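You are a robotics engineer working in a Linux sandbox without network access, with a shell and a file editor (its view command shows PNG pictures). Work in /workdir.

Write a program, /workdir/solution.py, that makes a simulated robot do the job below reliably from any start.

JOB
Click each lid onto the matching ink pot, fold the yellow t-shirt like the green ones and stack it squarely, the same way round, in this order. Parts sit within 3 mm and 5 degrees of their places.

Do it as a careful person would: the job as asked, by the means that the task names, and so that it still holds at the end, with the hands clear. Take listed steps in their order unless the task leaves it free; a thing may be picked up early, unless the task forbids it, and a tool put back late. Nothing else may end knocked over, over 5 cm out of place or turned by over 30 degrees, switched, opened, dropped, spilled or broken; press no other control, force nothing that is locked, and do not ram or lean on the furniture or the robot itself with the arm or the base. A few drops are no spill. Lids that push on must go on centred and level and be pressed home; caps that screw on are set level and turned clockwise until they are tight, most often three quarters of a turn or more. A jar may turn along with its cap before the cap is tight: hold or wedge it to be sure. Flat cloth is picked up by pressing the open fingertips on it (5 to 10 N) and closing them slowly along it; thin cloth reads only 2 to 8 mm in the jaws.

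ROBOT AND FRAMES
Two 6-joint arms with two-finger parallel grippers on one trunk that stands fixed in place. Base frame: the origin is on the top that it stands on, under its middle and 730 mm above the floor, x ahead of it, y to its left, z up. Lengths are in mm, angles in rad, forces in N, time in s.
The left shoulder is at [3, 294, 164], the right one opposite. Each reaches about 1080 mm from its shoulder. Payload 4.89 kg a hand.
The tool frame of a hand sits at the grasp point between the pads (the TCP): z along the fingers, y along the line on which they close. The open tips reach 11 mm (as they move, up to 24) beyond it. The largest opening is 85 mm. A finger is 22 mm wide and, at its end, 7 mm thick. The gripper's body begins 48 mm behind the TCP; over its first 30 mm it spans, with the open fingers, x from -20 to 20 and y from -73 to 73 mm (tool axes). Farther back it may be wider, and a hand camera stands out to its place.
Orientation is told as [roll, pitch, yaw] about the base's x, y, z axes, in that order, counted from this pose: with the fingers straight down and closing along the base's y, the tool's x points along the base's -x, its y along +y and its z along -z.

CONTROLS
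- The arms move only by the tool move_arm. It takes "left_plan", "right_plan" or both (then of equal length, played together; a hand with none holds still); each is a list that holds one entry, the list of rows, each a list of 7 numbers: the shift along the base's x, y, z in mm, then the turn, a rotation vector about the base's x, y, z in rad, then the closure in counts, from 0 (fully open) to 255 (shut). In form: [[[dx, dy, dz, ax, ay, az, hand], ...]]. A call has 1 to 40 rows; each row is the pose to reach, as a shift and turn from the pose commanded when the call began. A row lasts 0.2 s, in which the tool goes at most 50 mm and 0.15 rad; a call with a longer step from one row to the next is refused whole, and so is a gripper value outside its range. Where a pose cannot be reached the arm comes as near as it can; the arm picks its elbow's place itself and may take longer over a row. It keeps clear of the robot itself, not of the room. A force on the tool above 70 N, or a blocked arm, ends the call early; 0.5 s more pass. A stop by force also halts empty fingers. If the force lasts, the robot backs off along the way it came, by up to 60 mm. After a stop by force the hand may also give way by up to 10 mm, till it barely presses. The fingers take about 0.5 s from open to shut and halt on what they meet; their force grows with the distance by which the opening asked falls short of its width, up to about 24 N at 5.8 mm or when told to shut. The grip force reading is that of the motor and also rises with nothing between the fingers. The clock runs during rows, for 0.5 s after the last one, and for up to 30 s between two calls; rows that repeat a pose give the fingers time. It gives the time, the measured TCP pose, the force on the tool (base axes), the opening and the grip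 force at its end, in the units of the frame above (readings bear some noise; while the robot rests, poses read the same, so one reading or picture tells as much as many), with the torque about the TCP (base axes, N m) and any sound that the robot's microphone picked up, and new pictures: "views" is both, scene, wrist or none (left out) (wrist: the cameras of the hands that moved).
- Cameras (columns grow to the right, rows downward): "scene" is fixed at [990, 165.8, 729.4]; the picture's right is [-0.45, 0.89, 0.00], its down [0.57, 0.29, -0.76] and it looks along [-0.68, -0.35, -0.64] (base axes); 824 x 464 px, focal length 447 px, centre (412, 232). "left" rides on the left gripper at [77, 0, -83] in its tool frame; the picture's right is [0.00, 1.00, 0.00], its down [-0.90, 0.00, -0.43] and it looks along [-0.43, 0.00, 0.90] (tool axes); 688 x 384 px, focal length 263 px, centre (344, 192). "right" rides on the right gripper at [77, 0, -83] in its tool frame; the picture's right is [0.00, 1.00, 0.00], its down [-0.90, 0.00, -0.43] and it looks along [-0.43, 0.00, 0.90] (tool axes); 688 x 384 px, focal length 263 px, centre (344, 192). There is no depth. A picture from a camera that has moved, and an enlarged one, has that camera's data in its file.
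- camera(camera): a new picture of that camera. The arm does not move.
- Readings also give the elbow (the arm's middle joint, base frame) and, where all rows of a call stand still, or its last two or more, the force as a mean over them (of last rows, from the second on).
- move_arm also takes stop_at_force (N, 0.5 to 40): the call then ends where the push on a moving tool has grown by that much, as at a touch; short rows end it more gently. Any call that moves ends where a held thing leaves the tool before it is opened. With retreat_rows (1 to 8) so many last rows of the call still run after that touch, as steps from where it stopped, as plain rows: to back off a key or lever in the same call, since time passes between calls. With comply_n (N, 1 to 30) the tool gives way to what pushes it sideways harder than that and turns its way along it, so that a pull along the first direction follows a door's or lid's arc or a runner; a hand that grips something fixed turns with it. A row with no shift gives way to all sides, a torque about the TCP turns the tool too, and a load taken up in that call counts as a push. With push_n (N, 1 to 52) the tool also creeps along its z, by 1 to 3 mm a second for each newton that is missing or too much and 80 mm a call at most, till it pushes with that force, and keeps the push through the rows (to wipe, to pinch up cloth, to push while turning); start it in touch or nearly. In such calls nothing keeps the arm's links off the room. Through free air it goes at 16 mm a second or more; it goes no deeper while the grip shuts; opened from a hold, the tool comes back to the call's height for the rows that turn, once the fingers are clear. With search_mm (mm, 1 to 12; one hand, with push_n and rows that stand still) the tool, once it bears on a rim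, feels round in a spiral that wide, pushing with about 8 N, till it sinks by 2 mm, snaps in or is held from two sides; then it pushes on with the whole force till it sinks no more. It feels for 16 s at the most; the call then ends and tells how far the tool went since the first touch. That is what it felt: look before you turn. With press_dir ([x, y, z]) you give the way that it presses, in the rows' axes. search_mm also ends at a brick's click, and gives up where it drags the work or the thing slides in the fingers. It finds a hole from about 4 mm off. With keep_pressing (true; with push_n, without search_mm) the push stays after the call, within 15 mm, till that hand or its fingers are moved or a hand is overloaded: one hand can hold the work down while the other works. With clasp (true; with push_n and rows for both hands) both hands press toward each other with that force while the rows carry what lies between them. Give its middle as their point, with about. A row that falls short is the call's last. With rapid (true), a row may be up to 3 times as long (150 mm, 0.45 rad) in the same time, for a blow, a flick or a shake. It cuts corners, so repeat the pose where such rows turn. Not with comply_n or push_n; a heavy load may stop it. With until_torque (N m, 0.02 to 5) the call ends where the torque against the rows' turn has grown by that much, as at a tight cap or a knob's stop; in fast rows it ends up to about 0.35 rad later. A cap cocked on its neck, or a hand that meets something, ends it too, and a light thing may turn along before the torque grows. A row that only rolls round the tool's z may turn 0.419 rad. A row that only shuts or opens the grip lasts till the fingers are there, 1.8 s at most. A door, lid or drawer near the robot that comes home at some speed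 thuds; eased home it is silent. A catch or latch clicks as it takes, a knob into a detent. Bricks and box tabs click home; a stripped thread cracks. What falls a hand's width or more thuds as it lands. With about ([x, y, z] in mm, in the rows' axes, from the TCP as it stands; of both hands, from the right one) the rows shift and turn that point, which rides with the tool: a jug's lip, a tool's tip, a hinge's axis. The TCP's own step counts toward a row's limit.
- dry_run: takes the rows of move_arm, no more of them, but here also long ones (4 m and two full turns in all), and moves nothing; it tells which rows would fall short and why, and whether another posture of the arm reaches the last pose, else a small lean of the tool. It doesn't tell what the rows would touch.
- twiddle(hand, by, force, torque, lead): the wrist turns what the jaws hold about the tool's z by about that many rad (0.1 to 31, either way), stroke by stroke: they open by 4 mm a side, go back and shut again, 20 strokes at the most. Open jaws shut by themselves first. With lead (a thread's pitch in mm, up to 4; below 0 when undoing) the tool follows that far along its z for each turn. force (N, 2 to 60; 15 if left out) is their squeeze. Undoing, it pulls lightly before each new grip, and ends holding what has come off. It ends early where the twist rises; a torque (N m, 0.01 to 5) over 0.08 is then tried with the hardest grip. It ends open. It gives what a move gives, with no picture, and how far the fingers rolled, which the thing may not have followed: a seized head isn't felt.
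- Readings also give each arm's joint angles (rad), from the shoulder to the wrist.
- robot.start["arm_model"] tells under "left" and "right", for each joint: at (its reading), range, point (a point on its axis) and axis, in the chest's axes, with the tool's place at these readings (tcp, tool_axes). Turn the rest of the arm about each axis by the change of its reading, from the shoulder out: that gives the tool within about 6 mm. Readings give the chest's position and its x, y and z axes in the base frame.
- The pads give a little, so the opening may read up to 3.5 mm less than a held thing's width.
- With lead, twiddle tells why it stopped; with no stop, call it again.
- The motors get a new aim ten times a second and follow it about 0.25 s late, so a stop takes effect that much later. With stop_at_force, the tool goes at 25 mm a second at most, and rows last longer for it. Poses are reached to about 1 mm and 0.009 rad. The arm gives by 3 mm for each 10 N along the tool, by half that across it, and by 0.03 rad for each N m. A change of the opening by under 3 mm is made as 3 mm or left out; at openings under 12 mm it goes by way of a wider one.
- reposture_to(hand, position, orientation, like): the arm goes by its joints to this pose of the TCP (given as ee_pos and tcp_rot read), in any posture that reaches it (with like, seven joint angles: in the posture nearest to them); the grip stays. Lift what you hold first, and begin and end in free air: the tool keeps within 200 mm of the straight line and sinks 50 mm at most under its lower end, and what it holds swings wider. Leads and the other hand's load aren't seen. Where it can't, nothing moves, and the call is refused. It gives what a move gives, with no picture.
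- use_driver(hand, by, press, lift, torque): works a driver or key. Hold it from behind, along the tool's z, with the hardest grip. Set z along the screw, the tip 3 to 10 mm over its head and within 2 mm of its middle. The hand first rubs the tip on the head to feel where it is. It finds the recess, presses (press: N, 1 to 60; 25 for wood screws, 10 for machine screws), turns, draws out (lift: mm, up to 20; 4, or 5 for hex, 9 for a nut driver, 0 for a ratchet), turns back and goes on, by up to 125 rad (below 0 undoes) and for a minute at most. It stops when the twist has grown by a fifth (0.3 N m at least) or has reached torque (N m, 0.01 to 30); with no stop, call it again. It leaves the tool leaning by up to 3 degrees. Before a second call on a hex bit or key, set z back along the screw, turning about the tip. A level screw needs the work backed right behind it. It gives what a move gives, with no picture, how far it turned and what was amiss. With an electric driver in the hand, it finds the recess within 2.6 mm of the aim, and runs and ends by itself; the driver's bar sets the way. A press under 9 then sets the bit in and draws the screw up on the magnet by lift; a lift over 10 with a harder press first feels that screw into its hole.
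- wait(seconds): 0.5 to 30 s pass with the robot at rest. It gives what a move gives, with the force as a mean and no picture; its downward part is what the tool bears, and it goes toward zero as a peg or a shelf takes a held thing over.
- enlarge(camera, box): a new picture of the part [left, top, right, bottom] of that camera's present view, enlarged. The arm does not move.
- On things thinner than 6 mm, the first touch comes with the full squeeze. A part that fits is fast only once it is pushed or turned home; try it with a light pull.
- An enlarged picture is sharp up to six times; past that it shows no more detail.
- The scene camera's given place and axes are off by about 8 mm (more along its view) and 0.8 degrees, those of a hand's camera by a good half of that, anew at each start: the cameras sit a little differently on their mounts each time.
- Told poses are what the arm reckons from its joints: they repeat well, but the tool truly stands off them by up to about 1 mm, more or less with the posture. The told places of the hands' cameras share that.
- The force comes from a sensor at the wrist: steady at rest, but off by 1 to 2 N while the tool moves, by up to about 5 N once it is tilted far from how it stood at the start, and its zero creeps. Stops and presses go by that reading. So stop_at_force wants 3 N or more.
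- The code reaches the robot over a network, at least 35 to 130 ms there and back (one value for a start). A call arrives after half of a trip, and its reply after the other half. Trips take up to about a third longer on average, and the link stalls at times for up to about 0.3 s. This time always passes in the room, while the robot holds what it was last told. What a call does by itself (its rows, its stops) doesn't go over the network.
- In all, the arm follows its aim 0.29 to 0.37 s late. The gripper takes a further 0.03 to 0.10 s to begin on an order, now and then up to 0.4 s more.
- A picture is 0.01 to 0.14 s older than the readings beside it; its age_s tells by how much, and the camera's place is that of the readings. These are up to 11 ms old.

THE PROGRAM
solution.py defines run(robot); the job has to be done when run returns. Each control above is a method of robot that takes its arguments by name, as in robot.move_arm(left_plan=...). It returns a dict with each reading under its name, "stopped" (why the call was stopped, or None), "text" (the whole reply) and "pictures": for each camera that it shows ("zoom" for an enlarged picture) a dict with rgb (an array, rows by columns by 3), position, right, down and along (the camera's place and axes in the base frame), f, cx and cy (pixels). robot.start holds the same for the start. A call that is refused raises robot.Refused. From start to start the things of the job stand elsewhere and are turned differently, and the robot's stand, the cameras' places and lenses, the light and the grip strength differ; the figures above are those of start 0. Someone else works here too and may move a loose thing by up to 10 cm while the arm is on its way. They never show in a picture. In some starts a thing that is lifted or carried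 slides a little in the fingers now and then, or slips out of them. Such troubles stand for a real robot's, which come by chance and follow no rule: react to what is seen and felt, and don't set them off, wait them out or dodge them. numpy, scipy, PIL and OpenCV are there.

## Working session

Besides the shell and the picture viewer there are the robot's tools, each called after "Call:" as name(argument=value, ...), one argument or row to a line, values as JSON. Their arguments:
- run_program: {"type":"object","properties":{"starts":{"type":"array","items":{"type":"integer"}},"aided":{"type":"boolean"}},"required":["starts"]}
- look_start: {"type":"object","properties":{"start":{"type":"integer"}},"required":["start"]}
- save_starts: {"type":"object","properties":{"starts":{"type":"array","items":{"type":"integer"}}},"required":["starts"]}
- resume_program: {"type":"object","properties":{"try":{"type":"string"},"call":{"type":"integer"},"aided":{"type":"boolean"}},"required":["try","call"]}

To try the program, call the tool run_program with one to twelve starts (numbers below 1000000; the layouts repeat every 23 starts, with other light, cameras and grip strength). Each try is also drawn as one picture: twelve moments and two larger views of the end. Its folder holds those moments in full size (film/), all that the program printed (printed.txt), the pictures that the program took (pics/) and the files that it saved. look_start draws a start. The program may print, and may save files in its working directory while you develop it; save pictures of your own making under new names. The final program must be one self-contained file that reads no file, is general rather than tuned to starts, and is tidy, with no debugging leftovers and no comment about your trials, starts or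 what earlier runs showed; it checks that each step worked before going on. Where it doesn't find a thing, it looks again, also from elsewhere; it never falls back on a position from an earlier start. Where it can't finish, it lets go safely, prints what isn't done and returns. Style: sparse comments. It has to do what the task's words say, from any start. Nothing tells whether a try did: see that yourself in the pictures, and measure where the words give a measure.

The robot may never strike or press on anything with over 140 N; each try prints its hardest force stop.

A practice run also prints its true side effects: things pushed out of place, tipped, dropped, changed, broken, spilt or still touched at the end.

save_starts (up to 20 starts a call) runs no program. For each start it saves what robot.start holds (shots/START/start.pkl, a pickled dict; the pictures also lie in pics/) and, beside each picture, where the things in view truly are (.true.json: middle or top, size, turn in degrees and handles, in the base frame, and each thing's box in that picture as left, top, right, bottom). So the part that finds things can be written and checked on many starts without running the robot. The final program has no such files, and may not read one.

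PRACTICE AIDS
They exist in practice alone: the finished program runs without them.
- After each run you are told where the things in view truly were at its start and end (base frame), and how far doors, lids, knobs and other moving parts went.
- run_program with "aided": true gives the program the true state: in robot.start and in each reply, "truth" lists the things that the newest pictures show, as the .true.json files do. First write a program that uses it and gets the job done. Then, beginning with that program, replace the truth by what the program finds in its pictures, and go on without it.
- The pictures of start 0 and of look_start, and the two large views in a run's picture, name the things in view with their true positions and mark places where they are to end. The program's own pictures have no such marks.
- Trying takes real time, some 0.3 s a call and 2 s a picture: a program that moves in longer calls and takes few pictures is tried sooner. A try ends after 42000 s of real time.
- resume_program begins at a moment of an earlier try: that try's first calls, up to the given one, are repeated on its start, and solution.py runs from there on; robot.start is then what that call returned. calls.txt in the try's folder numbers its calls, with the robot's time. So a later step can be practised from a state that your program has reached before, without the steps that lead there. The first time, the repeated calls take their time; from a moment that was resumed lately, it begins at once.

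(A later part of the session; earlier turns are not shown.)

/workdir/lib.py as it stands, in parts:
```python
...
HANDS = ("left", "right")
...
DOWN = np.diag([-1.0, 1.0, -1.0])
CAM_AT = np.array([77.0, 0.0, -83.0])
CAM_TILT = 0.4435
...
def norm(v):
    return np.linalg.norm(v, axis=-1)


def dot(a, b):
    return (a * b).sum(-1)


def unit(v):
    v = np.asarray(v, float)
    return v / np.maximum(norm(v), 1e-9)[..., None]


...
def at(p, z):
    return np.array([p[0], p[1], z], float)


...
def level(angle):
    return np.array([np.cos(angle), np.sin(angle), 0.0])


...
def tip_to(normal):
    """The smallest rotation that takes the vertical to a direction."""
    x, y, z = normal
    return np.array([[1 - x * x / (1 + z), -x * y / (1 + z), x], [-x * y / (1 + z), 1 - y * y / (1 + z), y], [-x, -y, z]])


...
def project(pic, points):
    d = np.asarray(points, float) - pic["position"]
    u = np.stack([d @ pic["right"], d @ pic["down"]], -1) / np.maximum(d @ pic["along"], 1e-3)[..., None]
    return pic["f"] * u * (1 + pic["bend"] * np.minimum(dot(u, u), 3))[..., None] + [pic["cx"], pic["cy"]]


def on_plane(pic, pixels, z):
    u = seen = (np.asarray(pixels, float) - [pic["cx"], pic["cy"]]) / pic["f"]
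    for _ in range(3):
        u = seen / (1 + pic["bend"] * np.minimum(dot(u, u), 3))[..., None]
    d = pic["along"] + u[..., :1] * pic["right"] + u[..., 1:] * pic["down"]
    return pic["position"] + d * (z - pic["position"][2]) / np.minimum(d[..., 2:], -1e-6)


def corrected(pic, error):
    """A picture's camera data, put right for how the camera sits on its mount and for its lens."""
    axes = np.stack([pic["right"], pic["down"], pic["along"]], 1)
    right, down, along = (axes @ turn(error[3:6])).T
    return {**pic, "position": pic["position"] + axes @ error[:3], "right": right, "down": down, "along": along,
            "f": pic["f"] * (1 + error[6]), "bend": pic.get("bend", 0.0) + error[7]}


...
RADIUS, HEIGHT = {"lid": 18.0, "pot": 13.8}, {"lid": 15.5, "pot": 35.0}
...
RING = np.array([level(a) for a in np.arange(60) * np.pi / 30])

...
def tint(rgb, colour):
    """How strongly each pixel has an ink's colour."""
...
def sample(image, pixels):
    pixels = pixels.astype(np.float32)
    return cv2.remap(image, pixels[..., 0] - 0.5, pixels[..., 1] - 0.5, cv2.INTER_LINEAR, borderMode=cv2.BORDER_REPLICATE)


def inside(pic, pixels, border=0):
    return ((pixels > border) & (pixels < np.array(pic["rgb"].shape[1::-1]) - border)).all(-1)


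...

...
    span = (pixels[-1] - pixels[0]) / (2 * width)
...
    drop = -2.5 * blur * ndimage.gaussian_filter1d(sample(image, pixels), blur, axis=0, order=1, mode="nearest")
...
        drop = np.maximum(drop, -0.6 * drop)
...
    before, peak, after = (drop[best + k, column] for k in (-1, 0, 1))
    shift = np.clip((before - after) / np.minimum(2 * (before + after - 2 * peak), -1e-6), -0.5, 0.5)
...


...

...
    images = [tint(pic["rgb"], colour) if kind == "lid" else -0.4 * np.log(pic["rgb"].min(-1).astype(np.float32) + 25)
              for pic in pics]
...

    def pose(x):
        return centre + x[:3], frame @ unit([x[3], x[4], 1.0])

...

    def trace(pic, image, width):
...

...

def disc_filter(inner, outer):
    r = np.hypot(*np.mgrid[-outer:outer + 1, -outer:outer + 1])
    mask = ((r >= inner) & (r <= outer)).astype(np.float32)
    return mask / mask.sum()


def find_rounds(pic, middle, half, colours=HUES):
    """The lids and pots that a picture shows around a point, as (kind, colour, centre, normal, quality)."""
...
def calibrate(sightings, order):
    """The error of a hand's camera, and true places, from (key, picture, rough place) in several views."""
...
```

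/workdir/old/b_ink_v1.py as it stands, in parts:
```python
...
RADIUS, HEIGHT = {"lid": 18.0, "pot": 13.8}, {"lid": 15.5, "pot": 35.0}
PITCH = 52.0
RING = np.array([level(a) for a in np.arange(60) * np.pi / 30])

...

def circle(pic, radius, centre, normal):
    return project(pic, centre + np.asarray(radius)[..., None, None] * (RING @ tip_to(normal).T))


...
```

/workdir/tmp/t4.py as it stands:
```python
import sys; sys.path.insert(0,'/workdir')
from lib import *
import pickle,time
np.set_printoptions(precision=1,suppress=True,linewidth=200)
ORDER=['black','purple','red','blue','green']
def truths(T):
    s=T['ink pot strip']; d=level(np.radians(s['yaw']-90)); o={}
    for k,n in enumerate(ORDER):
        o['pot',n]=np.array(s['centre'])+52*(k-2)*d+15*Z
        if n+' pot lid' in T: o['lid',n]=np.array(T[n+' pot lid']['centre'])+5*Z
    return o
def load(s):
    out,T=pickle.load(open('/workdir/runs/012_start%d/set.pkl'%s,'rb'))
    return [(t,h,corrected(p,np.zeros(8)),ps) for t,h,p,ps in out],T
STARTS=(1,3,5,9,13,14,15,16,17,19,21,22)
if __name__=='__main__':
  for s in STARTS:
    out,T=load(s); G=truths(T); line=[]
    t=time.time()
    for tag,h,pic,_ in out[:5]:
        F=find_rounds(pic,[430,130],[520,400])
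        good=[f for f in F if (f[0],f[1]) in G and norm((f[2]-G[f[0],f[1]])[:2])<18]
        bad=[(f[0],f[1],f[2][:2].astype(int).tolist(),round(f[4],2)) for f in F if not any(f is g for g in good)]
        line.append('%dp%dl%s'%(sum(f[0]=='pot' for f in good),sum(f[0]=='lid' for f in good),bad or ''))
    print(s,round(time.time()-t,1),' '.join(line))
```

```bash
cd /workdir; cp src/b_ink.py old/b_ink_v1.py; cp src/c_lids.py old/c_lids_v1.py
python - <<'E'
s=open('src/b_ink.py').read()
a=s.index('def circle(pic'); b=s.index('def disc_filter')
new='''def ring_edges(image, pixels, width, either_way=False):
    """For rays of pixels that run outward across an outline: the edge on each, its pixels to the mm, and its strength."""
    grow, step = np.linspace(-width, width, len(pixels), retstep=True)
    column = np.arange(pixels.shape[1])
    span = (pixels[-1] - pixels[0]) / (2 * width)
    blur = max(0.3, 0.7 / np.median(norm(span))) / step
    drop = -2.5 * blur * ndimage.gaussian_filter1d(sample(image, pixels), blur, axis=0, order=1, mode="nearest")
    if drop.ndim == 3:
        drop = norm(drop)
    elif either_way:
        drop = np.maximum(drop, -0.6 * drop)
    best = np.clip((drop * np.exp(-(grow[:, None] / (1.3 * width)) ** 2)).argmax(0), 1, len(pixels) - 2)
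    before, peak, after = (drop[best + k, column] for k in (-1, 0, 1))
    shift = np.clip((before - after) / np.minimum(2 * (before + after - 2 * peak), -1e-6), -0.5, 0.5)
    return pixels[best, column] + step * shift[:, None] * span, span, np.clip(peak / 0.08, 0, 1)


def fit_round(pics, kind, colour, centre, normal=Z, trust=(0.1, 2.0), reach=7.0, hidden=None):
    """Fits a lid's outline or a pot's rim to edges; gives the top's centre, its normal and the share of edge found.

    trust weighs the first guess: its height by the mm and its tilt by the rad. hidden tells which points are not seen."""
    images = [tint(pic["rgb"], colour) if kind == "lid" else -0.4 * np.log(pic["rgb"].min(-1).astype(np.float32) + 25)
              for pic in pics]
    frame, x = tip_to(normal), np.zeros(5)

    def pose(x):
        return centre + x[:3], frame @ unit([x[3], x[4], 1.0])

    def outline(x, pic, depth, grow=0.0):
        top, up = pose(x)
        points = top + (RADIUS[kind] + np.asarray(grow))[..., None, None] * (RING @ tip_to(up).T) - depth[:, None] * up
        return points, project(pic, points)

    def trace(pic, image, width):
        points = outline(x, pic, np.zeros(len(RING)))[0]
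        depth = LID_DEPTH * (kind == "lid") * (dot(points - pose(x)[0], pic["position"] - points) > 0)
        pixels = outline(x, pic, depth, np.linspace(-width, width, 41))[1]
        edge, span, strength = ring_edges(image, pixels, width, (kind, colour) == ("lid", "black"))
        seen = inside(pic, edge, 2) & (True if hidden is None else ~hidden(outline(x, pic, depth)[0]))
        return depth, edge, span, strength * seen, seen if hidden else np.ones(len(RING))

    def misfit(x):
        return dot(np.array([outline(x, pic, d)[1] for pic, d in zip(pics, depths)]) - edges, spans) / dot(spans, spans)

    def cost(x):
        soft = 0.12 * width + 0.15 / norm(spans)
        off = misfit(x)
        return np.r_[(weights * np.sign(off) * soft * np.sqrt(np.log1p((off / soft) ** 2))).ravel(),
                     0.01 * x[:2], trust[0] * x[2], trust[1] * x[3:]]

    for width in (reach, reach / 2, 1.6):
        depths, edges, spans, weights, seen = map(np.array, zip(*[trace(*view, width) for view in zip(pics, images)]))
        x = least_squares(cost, x, x_scale=[1, 1, 1, 0.05, 0.05], max_nfev=25).x
    found = (np.abs(misfit(x)) < 0.3 + 0.35 / norm(spans)) & (weights > 0.5)
    return (*pose(x), (found.sum(1) / np.maximum(seen.sum(1), 10)).min())


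'''
s=s[:a]+new+s[b:]
s=s.replace('PITCH = 52.0\n','PITCH, LID_DEPTH = 52.0, 9.6\n')
open('src/b_ink.py','w').write(s)
E
cat src/a_geo.py src/b_ink.py > lib.py
cat > tmp/t9.py <<'E'
# offline: replay run 013 pictures
import sys; sys.path.insert(0,'/workdir')
from lib import *
import json,glob,pickle,os
np.set_printoptions(precision=1,suppress=True,linewidth=200)
ORDER=['black','purple','red','blue','green']
def getpic(f):
    d=json.load(open(f[:-4]+'.json')); d={k:(np.array(v,float) if isinstance(v,list) else v) for k,v in d.items()}
    d['rgb']=cv2.imread(f)[...,::-1].copy(); d['name']=os.path.basename(f)[:-4]; return corrected(d,np.zeros(8))
def truth0(s):
    T={t['name']:t for t in json.load(open(glob.glob('/workdir/shots/%d/pics/*scene.true.json'%s)[0]))}
    st=T['ink pot strip']; d=level(np.radians(st['yaw']-90)); o={}
    for k,n in enumerate(ORDER):
        o['pot',n]=np.array(st['centre'])+52*(k-2)*d+15*Z
        if n+' pot lid' in T: o['lid',n]=np.array(T[n+' pot lid']['centre'])+5*Z
    return o,T
if __name__=='__main__':
  for s in (13,15,17):
    G,T=truth0(s)
    P=[getpic(f) for f in sorted(glob.glob('/workdir/runs/013_start%d/pics/*.png'%s))[3:200]]
    nz=next(i for i,p in enumerate(P) if 'zoom' in p['name'])
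    E={}
    for h in HANDS:
        S=[]
        for pic in [p for p in P[:nz] if h in p['name']]:
            for f in find_rounds(pic,G['pot','red'],[300,300]):
                if (f[0],f[1]) in G and norm((f[2]-G[f[0],f[1]])[:2])<18 and f[4]>0.7: S.append(((f[0],f[1]),pic,f[2]))
        e,Q=calibrate(S,ORDER); E[h]=e
        print(s,h,len(S),e[:3],np.degrees(e[3:6]),e[6:]*100,'pot',np.mean([Q[k]-G[k] for k in Q if k[0]=='pot'],0),'lid',np.mean([Q[k]-G[k] for k in Q if k[0]=='lid'],0))
    pickle.dump(E,open('/workdir/tmp/cal%d.pkl'%s,'wb'))
E
cd tmp; python t9.py; time python t5.py
```

```text
1 37 5 [-0.3  3.3  5.1] [1.3 1.8] [-0.1 -0.4 -0.9]  bla13/0(0.87) pur13/0(0.88) red2/0(0.92) blu13/0(0.88) gre22/15(0.68) P1/0(0.92) P1/0(0.93) P1/0(0.93)
3 29 5 [7.5 6.1 9.5] [ 0.2 -0.1] [-0.3  0.4 -0.4]  bla13/0(0.88) pur12/0(0.90) red1/0(0.92) blu12/0(0.90) gre12/0(0.90) P4/3(0.98) P3/3(1.00) P3/3(1.00)
5 39 5 [ 1.5 -0.3  2.3] [0.6 0.6] [ 0.5 -0.7 -0.6]  bla5/0(0.93) red10/12(0.75) blu16/0(0.88) gre10/0(0.85) P8/4(0.98) P4/4(0.82) P4/4(0.93)
9 34 5 [ 0.8 -1.5  0.9] [0.3 0.1] [-0.4 -0.4 -1. ]  bla0/0(0.88) pur13/0(0.77) red1/0(0.93) blu22/14(0.77) gre13/0(0.87) P0/0(1.00) P0/0(1.00) P0/0(1.00)
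13 32 None [-0.3  2.1 -0.8] [ 0.9 -0.8] [-0.1 -2.4 -1.4]  bla0/0(0.93) pur14/0(0.83) red13/0(0.80) blu12/13(0.88) gre13/0(0.82) P8/8(1.00) P8/8(1.00) P8/8(1.00)
14 30 3 [  6.2  -0.2 -10.9] [ 0.7 -0.4] [ 1.  -1.4 -0.3]  bla18/0(0.73) pur1/0(0.92) red6/13(0.88) blu1/0(0.93) gre11/0(0.73) P10/6(0.95) P10/6(0.92) P10/6(0.93)
15 37 3 [ 3.5 -2.1  1.2] [0.3 0.5] [ 0.5 -0.5 -0.2]  bla1/0(0.87) red13/14(0.92) blu11/0(0.95) gre12/0(0.83) P1/0(0.78) P1/0(0.80) P0/0(0.85)
16 29 5 [ 2.4 -0.9  1.8] [-0.3 -1.6] [ 0.4  0.3 -0.5]  bla5/0(0.92) pur13/0(0.95) red13/14(0.85) blu14/14(0.80) gre12/0(0.75) P0/0(0.93) P0/0(0.83) P0/0(0.90)
17 34 5 [-1.   1.8 -4.8] [ 0.3 -1.6] [ 0.5  0.7 -0.8]  bla15/18(0.88) pur3/0(0.93) red16/18(0.92) blu1/0(0.95) gre13/16(0.72) P1/0(1.00) P1/0(1.00) P1/0(1.00)
19 29 5 [0.3 1.5 5.5] [0.7 2.4] [-0.2  1.   0.2]  bla9/12(0.88) pur13/0(0.85) red5/13(0.95) blu5/14(0.57) gre22/13(0.63) P1/0(0.92) P1/0(0.92) P1/0(0.92)
21 33 5 [-0.8  2.5 -6.4] [ 1.6 -3.6] [ 1.  -0.  -1.9]  bla3/0(0.90) pur3/0(0.88) red14/18(0.87) blu17/18(1.00) gre6/16(0.90) P1/0(0.95) P1/0(0.93) P1/0(0.95)
22 34 5 [-1.3  3.3  3.5] [0.5 0.5] [ 0.6  1.1 -0.5]  bla12/0(0.85) pur12/0(0.80) red1/0(0.85) blu16/16(0.83) gre7/17(0.93) P2/0(0.92) P2/0(0.92) P2/0(0.95)
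57 [ 1.64 -0.14 -1.65  5.1   0.86] [2.07 0.92 2.37 7.23 0.07] [ 4.58  2.25  5.24 14.92  0.23]
36 [ 0.36 -0.06 -0.18  1.09  0.94] [0.81 0.9  1.76 1.27 0.06] [2.28 1.71 4.67 3.23 0.15]Traceback (most recent call last):
  File "/workdir/tmp/t9.py", line 19, in <module>
    G,T=truth0(s)
        ~~~~~~^^^
  File "/workdir/tmp/t9.py", line 11, in truth0
    T={t['name']:t for t in json.load(open(glob.glob('/workdir/shots/%d/pics/*scene.true.json'%s)[0]))}
       ~^^^^^^^^
TypeError: string indices must be integers, not 'str'

real	1m10.257s
user	1m8.317s
sys	0m0.840s
```

```bash
cd /workdir/tmp; cat > t10.py <<'E'
from t4 import *
ims=[]
for s in (1,9):
    out,T=load(s); G=truths(T)
    for tag,h,pic,_ in out[5:]:
        if h!='left' or tag[:3]!='lid': continue
        n=tag[4:]; g=G['lid',n]; c,nn,q=fit_round([pic],'lid',n,on_plane(pic,project(pic,g),15.5),reach=9)
        im=pic['rgb'][...,::-1].copy()
        k=2
        im=cv2.resize(im,None,fx=k,fy=k,interpolation=cv2.INTER_CUBIC)
        for d,col in ((0,(0,255,255)),(9.6,(255,255,0))):
            for u in project(pic,c+18*RING@tip_to(nn).T-d*nn): cv2.circle(im,(int(u[0]*k),int(u[1]*k)),1,col,-1)
        u=(project(pic,c)*k).astype(int); R=int(26*pic['f']/norm(c-pic['position'])*k)
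        im=cv2.getRectSubPix(im,(2*R,2*R),(float(u[0]),float(u[1])))
        ims.append(cv2.resize(im,(300,300)))
        print(s,n,pic['rgb'].shape,round(pic['f']),np.degrees(np.arccos(unit(pic['position']-c)[2])).round(),norm(pic['position']-c).round(),np.degrees(np.arccos(nn[2])).round(),q)
cv2.imwrite('a.png',np.vstack([np.hstack(ims[:5]),np.hstack(ims[5:10])]))
E
python t10.py
```

```text
1 black (384, 688, 3) 1053 25.0 167.0 17.0 0.7333333333333333
1 purple (384, 688, 3) 1053 27.0 174.0 12.0 0.8333333333333334
1 red (384, 688, 3) 1053 26.0 167.0 2.0 0.95
1 blue (384, 688, 3) 1053 27.0 174.0 12.0 0.8666666666666667
1 green (384, 688, 3) 1053 27.0 179.0 20.0 0.7666666666666667
9 black (384, 688, 3) 1053 27.0 174.0 1.0 0.9
9 purple (384, 688, 3) 1053 28.0 182.0 13.0 0.75
9 red (384, 688, 3) 1053 27.0 175.0 1.0 0.9333333333333333
9 blue (384, 688, 3) 1053 27.0 183.0 22.0 0.8
9 green (384, 688, 3) 1053 27.0 183.0 12.0 0.8666666666666667
```

View /workdir/tmp/a.png

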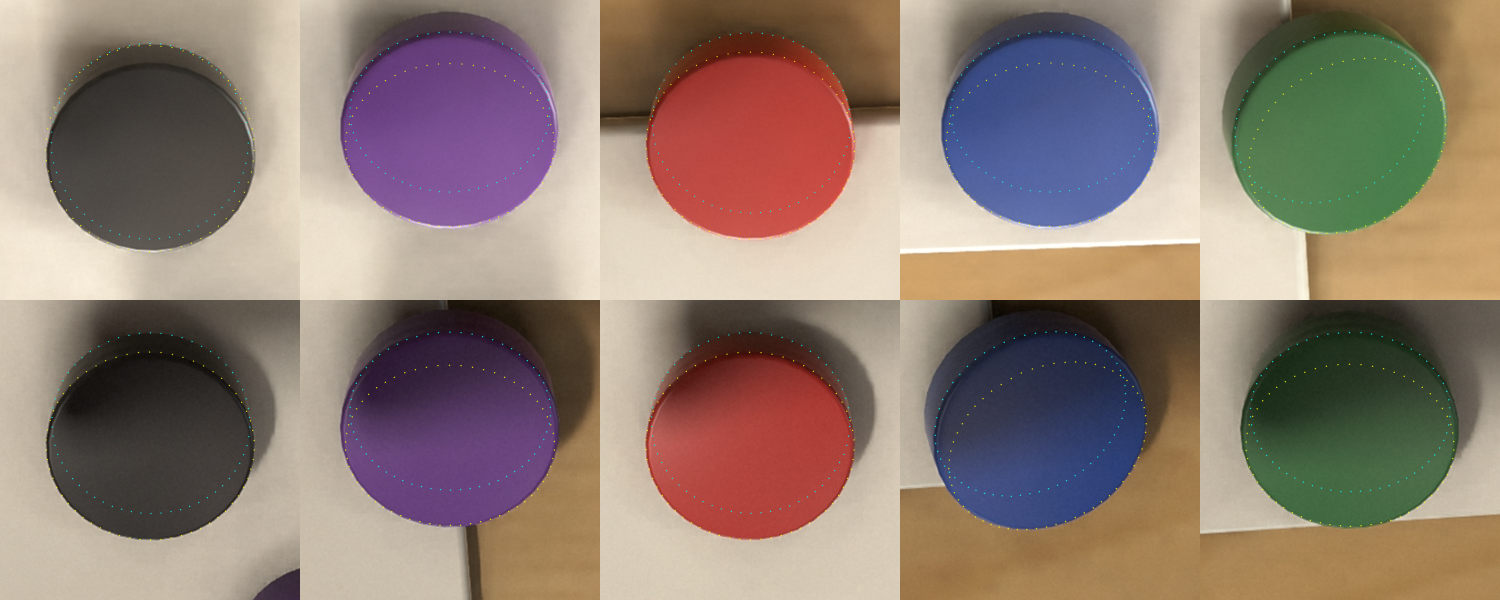

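```bash
cd /workdir; cp old/b_ink_v1.py src/b_ink.py
python - <<'E'
s=open('src/b_ink.py').read()
b=s.index('def disc_filter')
new='''def edge_field(pic, scale):
    """The direction and strength of colour edges, as a tensor image; scale is in pixels to the mm."""
    image = cv2.GaussianBlur(np.log(pic["rgb"].astype(np.float32) + 14), None, max(0.7, 0.17 * scale))
    gy, gx = np.gradient(image, axis=(0, 1))
    field = np.stack([dot(gx, gx) - dot(gy, gy), 2 * dot(gx, gy)], -1) * scale ** 2
    return field / (np.sqrt(norm(field)) + 0.16)[..., None] / np.sqrt(norm(field) + 1e-9)[..., None]


def fit_lid(pic, top, frame, spread, trust=0.0, hidden=None):
    """Finds a lid by the edges of its top and its wall; gives the top's centre, its normal and how well it fits.

    The search spreads over three shifts and two tilts along the axes of frame, whose third is the lid's normal."""
    scale = pic["f"] / ((top - pic["position"]) @ pic["along"])
    field = edge_field(pic, scale)
    ring = RING[::2] + RING[1::2]

    def poses(x):
        up = unit(np.c_[x[:, 3:], np.ones(len(x))]) @ frame.T
        return top + x[:, :3] @ frame.T, up

    def merit(x, image):
        centre, up = (a[:, None, None] for a in poses(x))
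        first = unit(np.cross(frame[:, 1], up))
        out = unit(ring[:, :1] * first + ring[:, 1:2] * np.cross(up, first))
        points = centre + LID_EDGES[:, :1, None] * out - LID_EDGES[:, 1:, None] * up
        pixels = project(pic, points)
        seen = inside(pic, pixels, 2) & (True if hidden is None else ~hidden(points))
        seen[:, 1] &= dot(out, unit(pic["position"] - points))[:, 1] > 0.1
        u, v = np.moveaxis(unit(np.roll(pixels, 1, 2) - np.roll(pixels, -1, 2)), -1, 0)
        edges = sample(image, pixels.reshape(len(x), -1, 2)).reshape(pixels.shape)
        agree = np.maximum(edges[..., 0] * (v * v - u * u) - edges[..., 1] * 2 * u * v, 0)
        return (agree * seen).sum((1, 2)) / (seen.sum((1, 2)) + 6) - trust * dot(x / spread, x / spread)

    rng = np.random.default_rng(0)
    x = rng.uniform(-1, 1, (5000, 5)) * spread * np.where(rng.random((5000, 1)) < 0.3, [1, 1, 1, 0, 0], 1)
    for k, (blur, keep) in enumerate(((0.9, 60), (0.7, 40), (0.5, 30), (0.4, 20), (0.3, 10), (0.3, 10), (0.3, 10))):
        image = cv2.GaussianBlur(field, None, max(blur * scale, 0.5))
        best = x[np.argsort(-merit(x, image))[:keep]]
        step = np.minimum(spread, [1, 1, 2, 0.07, 0.07]) * 0.68 ** k
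        x = np.vstack([best, np.repeat(best, 600 // keep, 0) + rng.normal(0, 1, (600, 5)) * step * rng.random((600, 1))])
    x = best.mean(0, keepdims=True) if norm((best - best[0])[:, :3]).max() < 1.5 else best[:1]
    centre, up = poses(x)
    return centre[0], up[0], float(merit(x, image)[0] + trust * dot(x / spread, x / spread)[0])


'''
s=s[:b]+new+s[b:]
s=s.replace('PITCH = 52.0\n','PITCH = 52.0\nLID_EDGES = np.array([[17.8, 0.3], [18.0, 10.0]])\n')
open('src/b_ink.py','w').write(s)
E
cat src/a_geo.py src/b_ink.py > lib.py; cd tmp
cat > t11.py <<'E'
from t4 import *
import os
if not os.path.exists('cal12.pkl'):
    C={}
    for s in STARTS:
        out,T=load(s); G=truths(T); S=[]
        for tag,h,pic,_ in out[1:5]:
            for f in find_rounds(pic,G['pot','red'],[300,300]):
                if (f[0],f[1]) in G and norm((f[2]-G[f[0],f[1]])[:2])<18 and f[4]>0.7: S.append(((f[0],f[1]),pic,f[2]))
        C[s]=calibrate(S,ORDER)[0]
    pickle.dump(C,open('cal12.pkl','wb'))
C=pickle.load(open('cal12.pkl','rb'))
EL=[];ims=[];rng=np.random.default_rng(1);t=time.time()
for s in STARTS:
    out,T=load(s); G=truths(T); line=''
    for tag,h,pic,_ in out[5:]:
        if h!='left' or tag[:3]!='lid': continue
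        pic=corrected(pic,C[s])
        n=tag[4:]; g=G['lid',n]; c,nn,q=fit_lid(pic,at(g,14)+[*rng.uniform(-3,3,2),0],np.eye(3),np.array([6,6,4,0.36,0.36])); tl=np.degrees(np.arccos(nn[2]))
        EL.append([*(c-g-5*(nn-Z)),tl-T[n+' pot lid']['tilt'],q]); line+=' %s%.0f/%d(%.2f)'%(n[:3],tl,T[n+' pot lid']['tilt'],q)
    print(s,line)
np.set_printoptions(precision=2)
E=np.array(EL); print(len(E),E.mean(0),E.std(0),np.abs(E-E.mean(0)).max(0),(time.time()-t)/len(E))
E
python t11.py
```

```text
1  bla1/0(0.63) pur2/0(0.60) red3/0(0.65) blu0/0(0.63) gre12/15(0.61)
3  bla2/0(0.58) pur2/0(0.58) red2/0(0.64) blu1/0(0.61) gre2/0(0.61)
5  bla1/0(0.63) red18/12(0.65) blu1/0(0.65) gre1/0(0.62)
9  bla1/0(0.61) pur1/0(0.60) red1/0(0.64) blu14/14(0.65) gre1/0(0.57)
13  bla1/0(0.63) pur2/0(0.60) red3/0(0.66) blu15/13(0.64) gre2/0(0.63)
14  bla3/0(0.65) pur2/0(0.61) red18/13(0.66) blu1/0(0.64) gre2/0(0.62)
15  bla1/0(0.62) red12/14(0.65) blu3/0(0.66) gre3/0(0.63)
16  bla4/0(0.64) pur4/0(0.65) red16/14(0.64) blu16/14(0.67) gre1/0(0.61)
17  bla16/18(0.63) pur3/0(0.60) red17/18(0.65) blu3/0(0.62) gre16/16(0.61)
19  bla14/12(0.62) pur3/0(0.61) red14/13(0.65) blu16/14(0.62) gre12/13(0.62)
21  bla1/0(0.62) pur3/0(0.60) red16/18(0.63) blu19/18(0.63) gre16/16(0.65)
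22  bla2/0(0.66) pur1/0(0.59) red1/0(0.65) blu17/16(0.66) gre19/17(0.65)
58 [-0.66 -0.05  1.59  1.43  0.63] [0.77 0.7  0.76 1.54 0.02] [1.91 1.53 1.94 4.18 0.06] 0.17981946879419788
```

```bash
cd /workdir; sed -i 's/LID_EDGES = .*/LID_EDGES = np.array([[17.95, 0.3], [18.0, 10.3]])/' src/b_ink.py; cat src/a_geo.py src/b_ink.py > lib.py; cd tmp; python t11.py | tail -1
sed -i "s/T={t\['name'\]:t for t in json.load(open(glob.glob('\/workdir\/shots\/%d\/pics\/\*scene.true.json'%s)\[0\]))}/J=json.load(open(glob.glob('\/workdir\/shots\/%d\/pics\/*scene.true.json'%s)[0])); T={t['name']:t for t in J['things']}/" t9.py; python t9.py
cat > t12.py <<'E'
from t9 import *
ims=[]
for s in (13,15,17):
    E=pickle.load(open('cal%d.pkl'%s,'rb'))
    seats=[cv2.imread(f) for f in glob.glob('/workdir/runs/013_start%d/seat_*.png'%s)]
    n=0
    for f in sorted(glob.glob('/workdir/runs/013_start%d/pics/*zoom.png'%s)):
        im=cv2.imread(f)
        if not any(np.array_equal(im,b) for b in seats): continue
        n+=1
        if n>8: break
        pic=getpic(f)
        y=pic['right']; z=pic['along']*np.cos(CAM_TILT)-pic['down']*np.sin(CAM_TILT); x=np.cross(y,z); r=np.stack([x,y,z],1); p=pic['position']-r@CAM_AT
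        best=None
        for h in HANDS:
            pc=corrected(pic,E[h])
            c,nn,q=fit_lid(pc,p+r@[0,0,15],r@DOWN,np.array([7,2,4,0.4,0.06]))
            if best is None or abs((r.T@(c-p))[1])<abs((r.T@(best[0]-p))[1]): best=(c,nn,q,pc,h)
        c,nn,q,pc,h=best
        print(s,pic['name'],h,r.T@(c-p),np.degrees(r.T@nn)[:2],round(q,2))
        for R,d in LID_EDGES:
            for u in project(pc,c+R*RING@tip_to(nn).T-d*nn): cv2.circle(im,(int(u[0]),int(u[1])),1,(0,255,255),-1)
        ims.append(im[100:,194:494])
ims=ims[:15]
cv2.imwrite('a.png',np.vstack([np.hstack(ims[i:i+5]) for i in (0,5,10)]))
from t4 import load,truths
out,T=load(1); G=truths(T)
for tag,h,pic,_ in out[5:]:
    if h=='left' and tag[:3]=='lid':
        print([round(fit_lid(pic,at(G['lid',tag[4:]],14)+d,np.eye(3),np.array([6,6,4,0.36,0.36]))[2],2) for d in ([0,0,0],[12,0,0],[0,18,0],[0,35,0])])
E
python t12.py
```

```text
58 [-0.24 -0.04  0.6   1.42  0.63] [0.76 0.69 0.79 1.55 0.02] [1.89 1.67 2.52 3.86 0.06] 0.18171028844241438
13 left 59 [-0.6  0.4  1.5] [-0.4  0.1 -0. ] [-0.   0.2] pot [-0.3 -2.3 -1.2] lid [-0.4 -0.7 -4.9]
13 right 42 [-1.1  4.   4.9] [ 0.  -0.3 -0.4] [-0.4 -0.7] pot [ 0.7 -1.4 -0.6] lid [ 0.3  0.7 -4.4]
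15 left 97 [ 4.6 -3.8  2.2] [-0.1 -0.1  0.3] [-0.1  0.1] pot [ 0.4 -0.1 -0.3] lid [ 0.3  0.4 -4.4]
15 right 46 [-4.8 -3.8 -7.1] [-0.1 -0.5 -0.1] [-0.8 -0.7] pot [ 0.4  0.2 -0.3] lid [ 0.5  0.9 -4. ]
17 left 58 [ 1.3  1.8 -3.9] [ 0.1 -0.3  0.6] [-0.5 -0.1] pot [0.3 0.6 0.2] lid [ 0.5  0.1 -3.9]
17 right 38 [-1.  -4.5 -0.4] [-0.2 -0.3  0.2] [-0.2 -0.9] pot [-0.1  0.6 -0.4] lid [ 0.3  0.  -4.7]
13 042_zoom right [-3.1 -0.4 17.3] [-17.2   0. ] 0.61
13 070_zoom right [-6.2 -0.2 19.4] [-18.7   1.3] 0.55
13 093_zoom right [-6.6 -0.3 19.3] [-20.9   0.1] 0.57
13 116_zoom right [-4.4  0.1 15.7] [-0.   3.6] 0.53
13 136_zoom right [-6.  -0.4 16.6] [ 0.2 -2. ] 0.54
15 096_zoom right [-2.3 -0.2 19.8] [16.2  0.5] 0.59
15 157_zoom left [-3.9  1.5 18.4] [26.8  2.4] 0.58
15 180_zoom left [-3.1  1.6 18.6] [28.2  6.7] 0.53
17 043_zoom left [-0.9  0.8 17.1] [-2.   1.8] 0.54
17 078_zoom right [-5.5 -0.5 22.5] [24.2 10.7] 0.38
17 085_zoom left [-1.4  0.3 20.2] [-24.6  -5.7] 0.5
17 223_zoom left [-2.   0.2 16.7] [14.2 -8.3] 0.4
17 229_zoom left [-3.2 -0.4 18.4] [ 14.5 -10.9] 0.42
17 234_zoom left [-1.3  0.3 17.7] [22.7 -4.6] 0.44
17 239_zoom right [ 6.6 -0.1 15.3] [22.8 -6.1] 0.38
17 246_zoom left [-1.1  1.1 17.9] [22.8  5.1] 0.42
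[0.58, 0.39, 0.15, 0.11]
[0.52, 0.39, 0.13, 0.11]
[0.59, 0.4, 0.16, 0.14]
[0.58, 0.4, 0.17, 0.11]
[0.58, 0.42, 0.15, 0.11]
```

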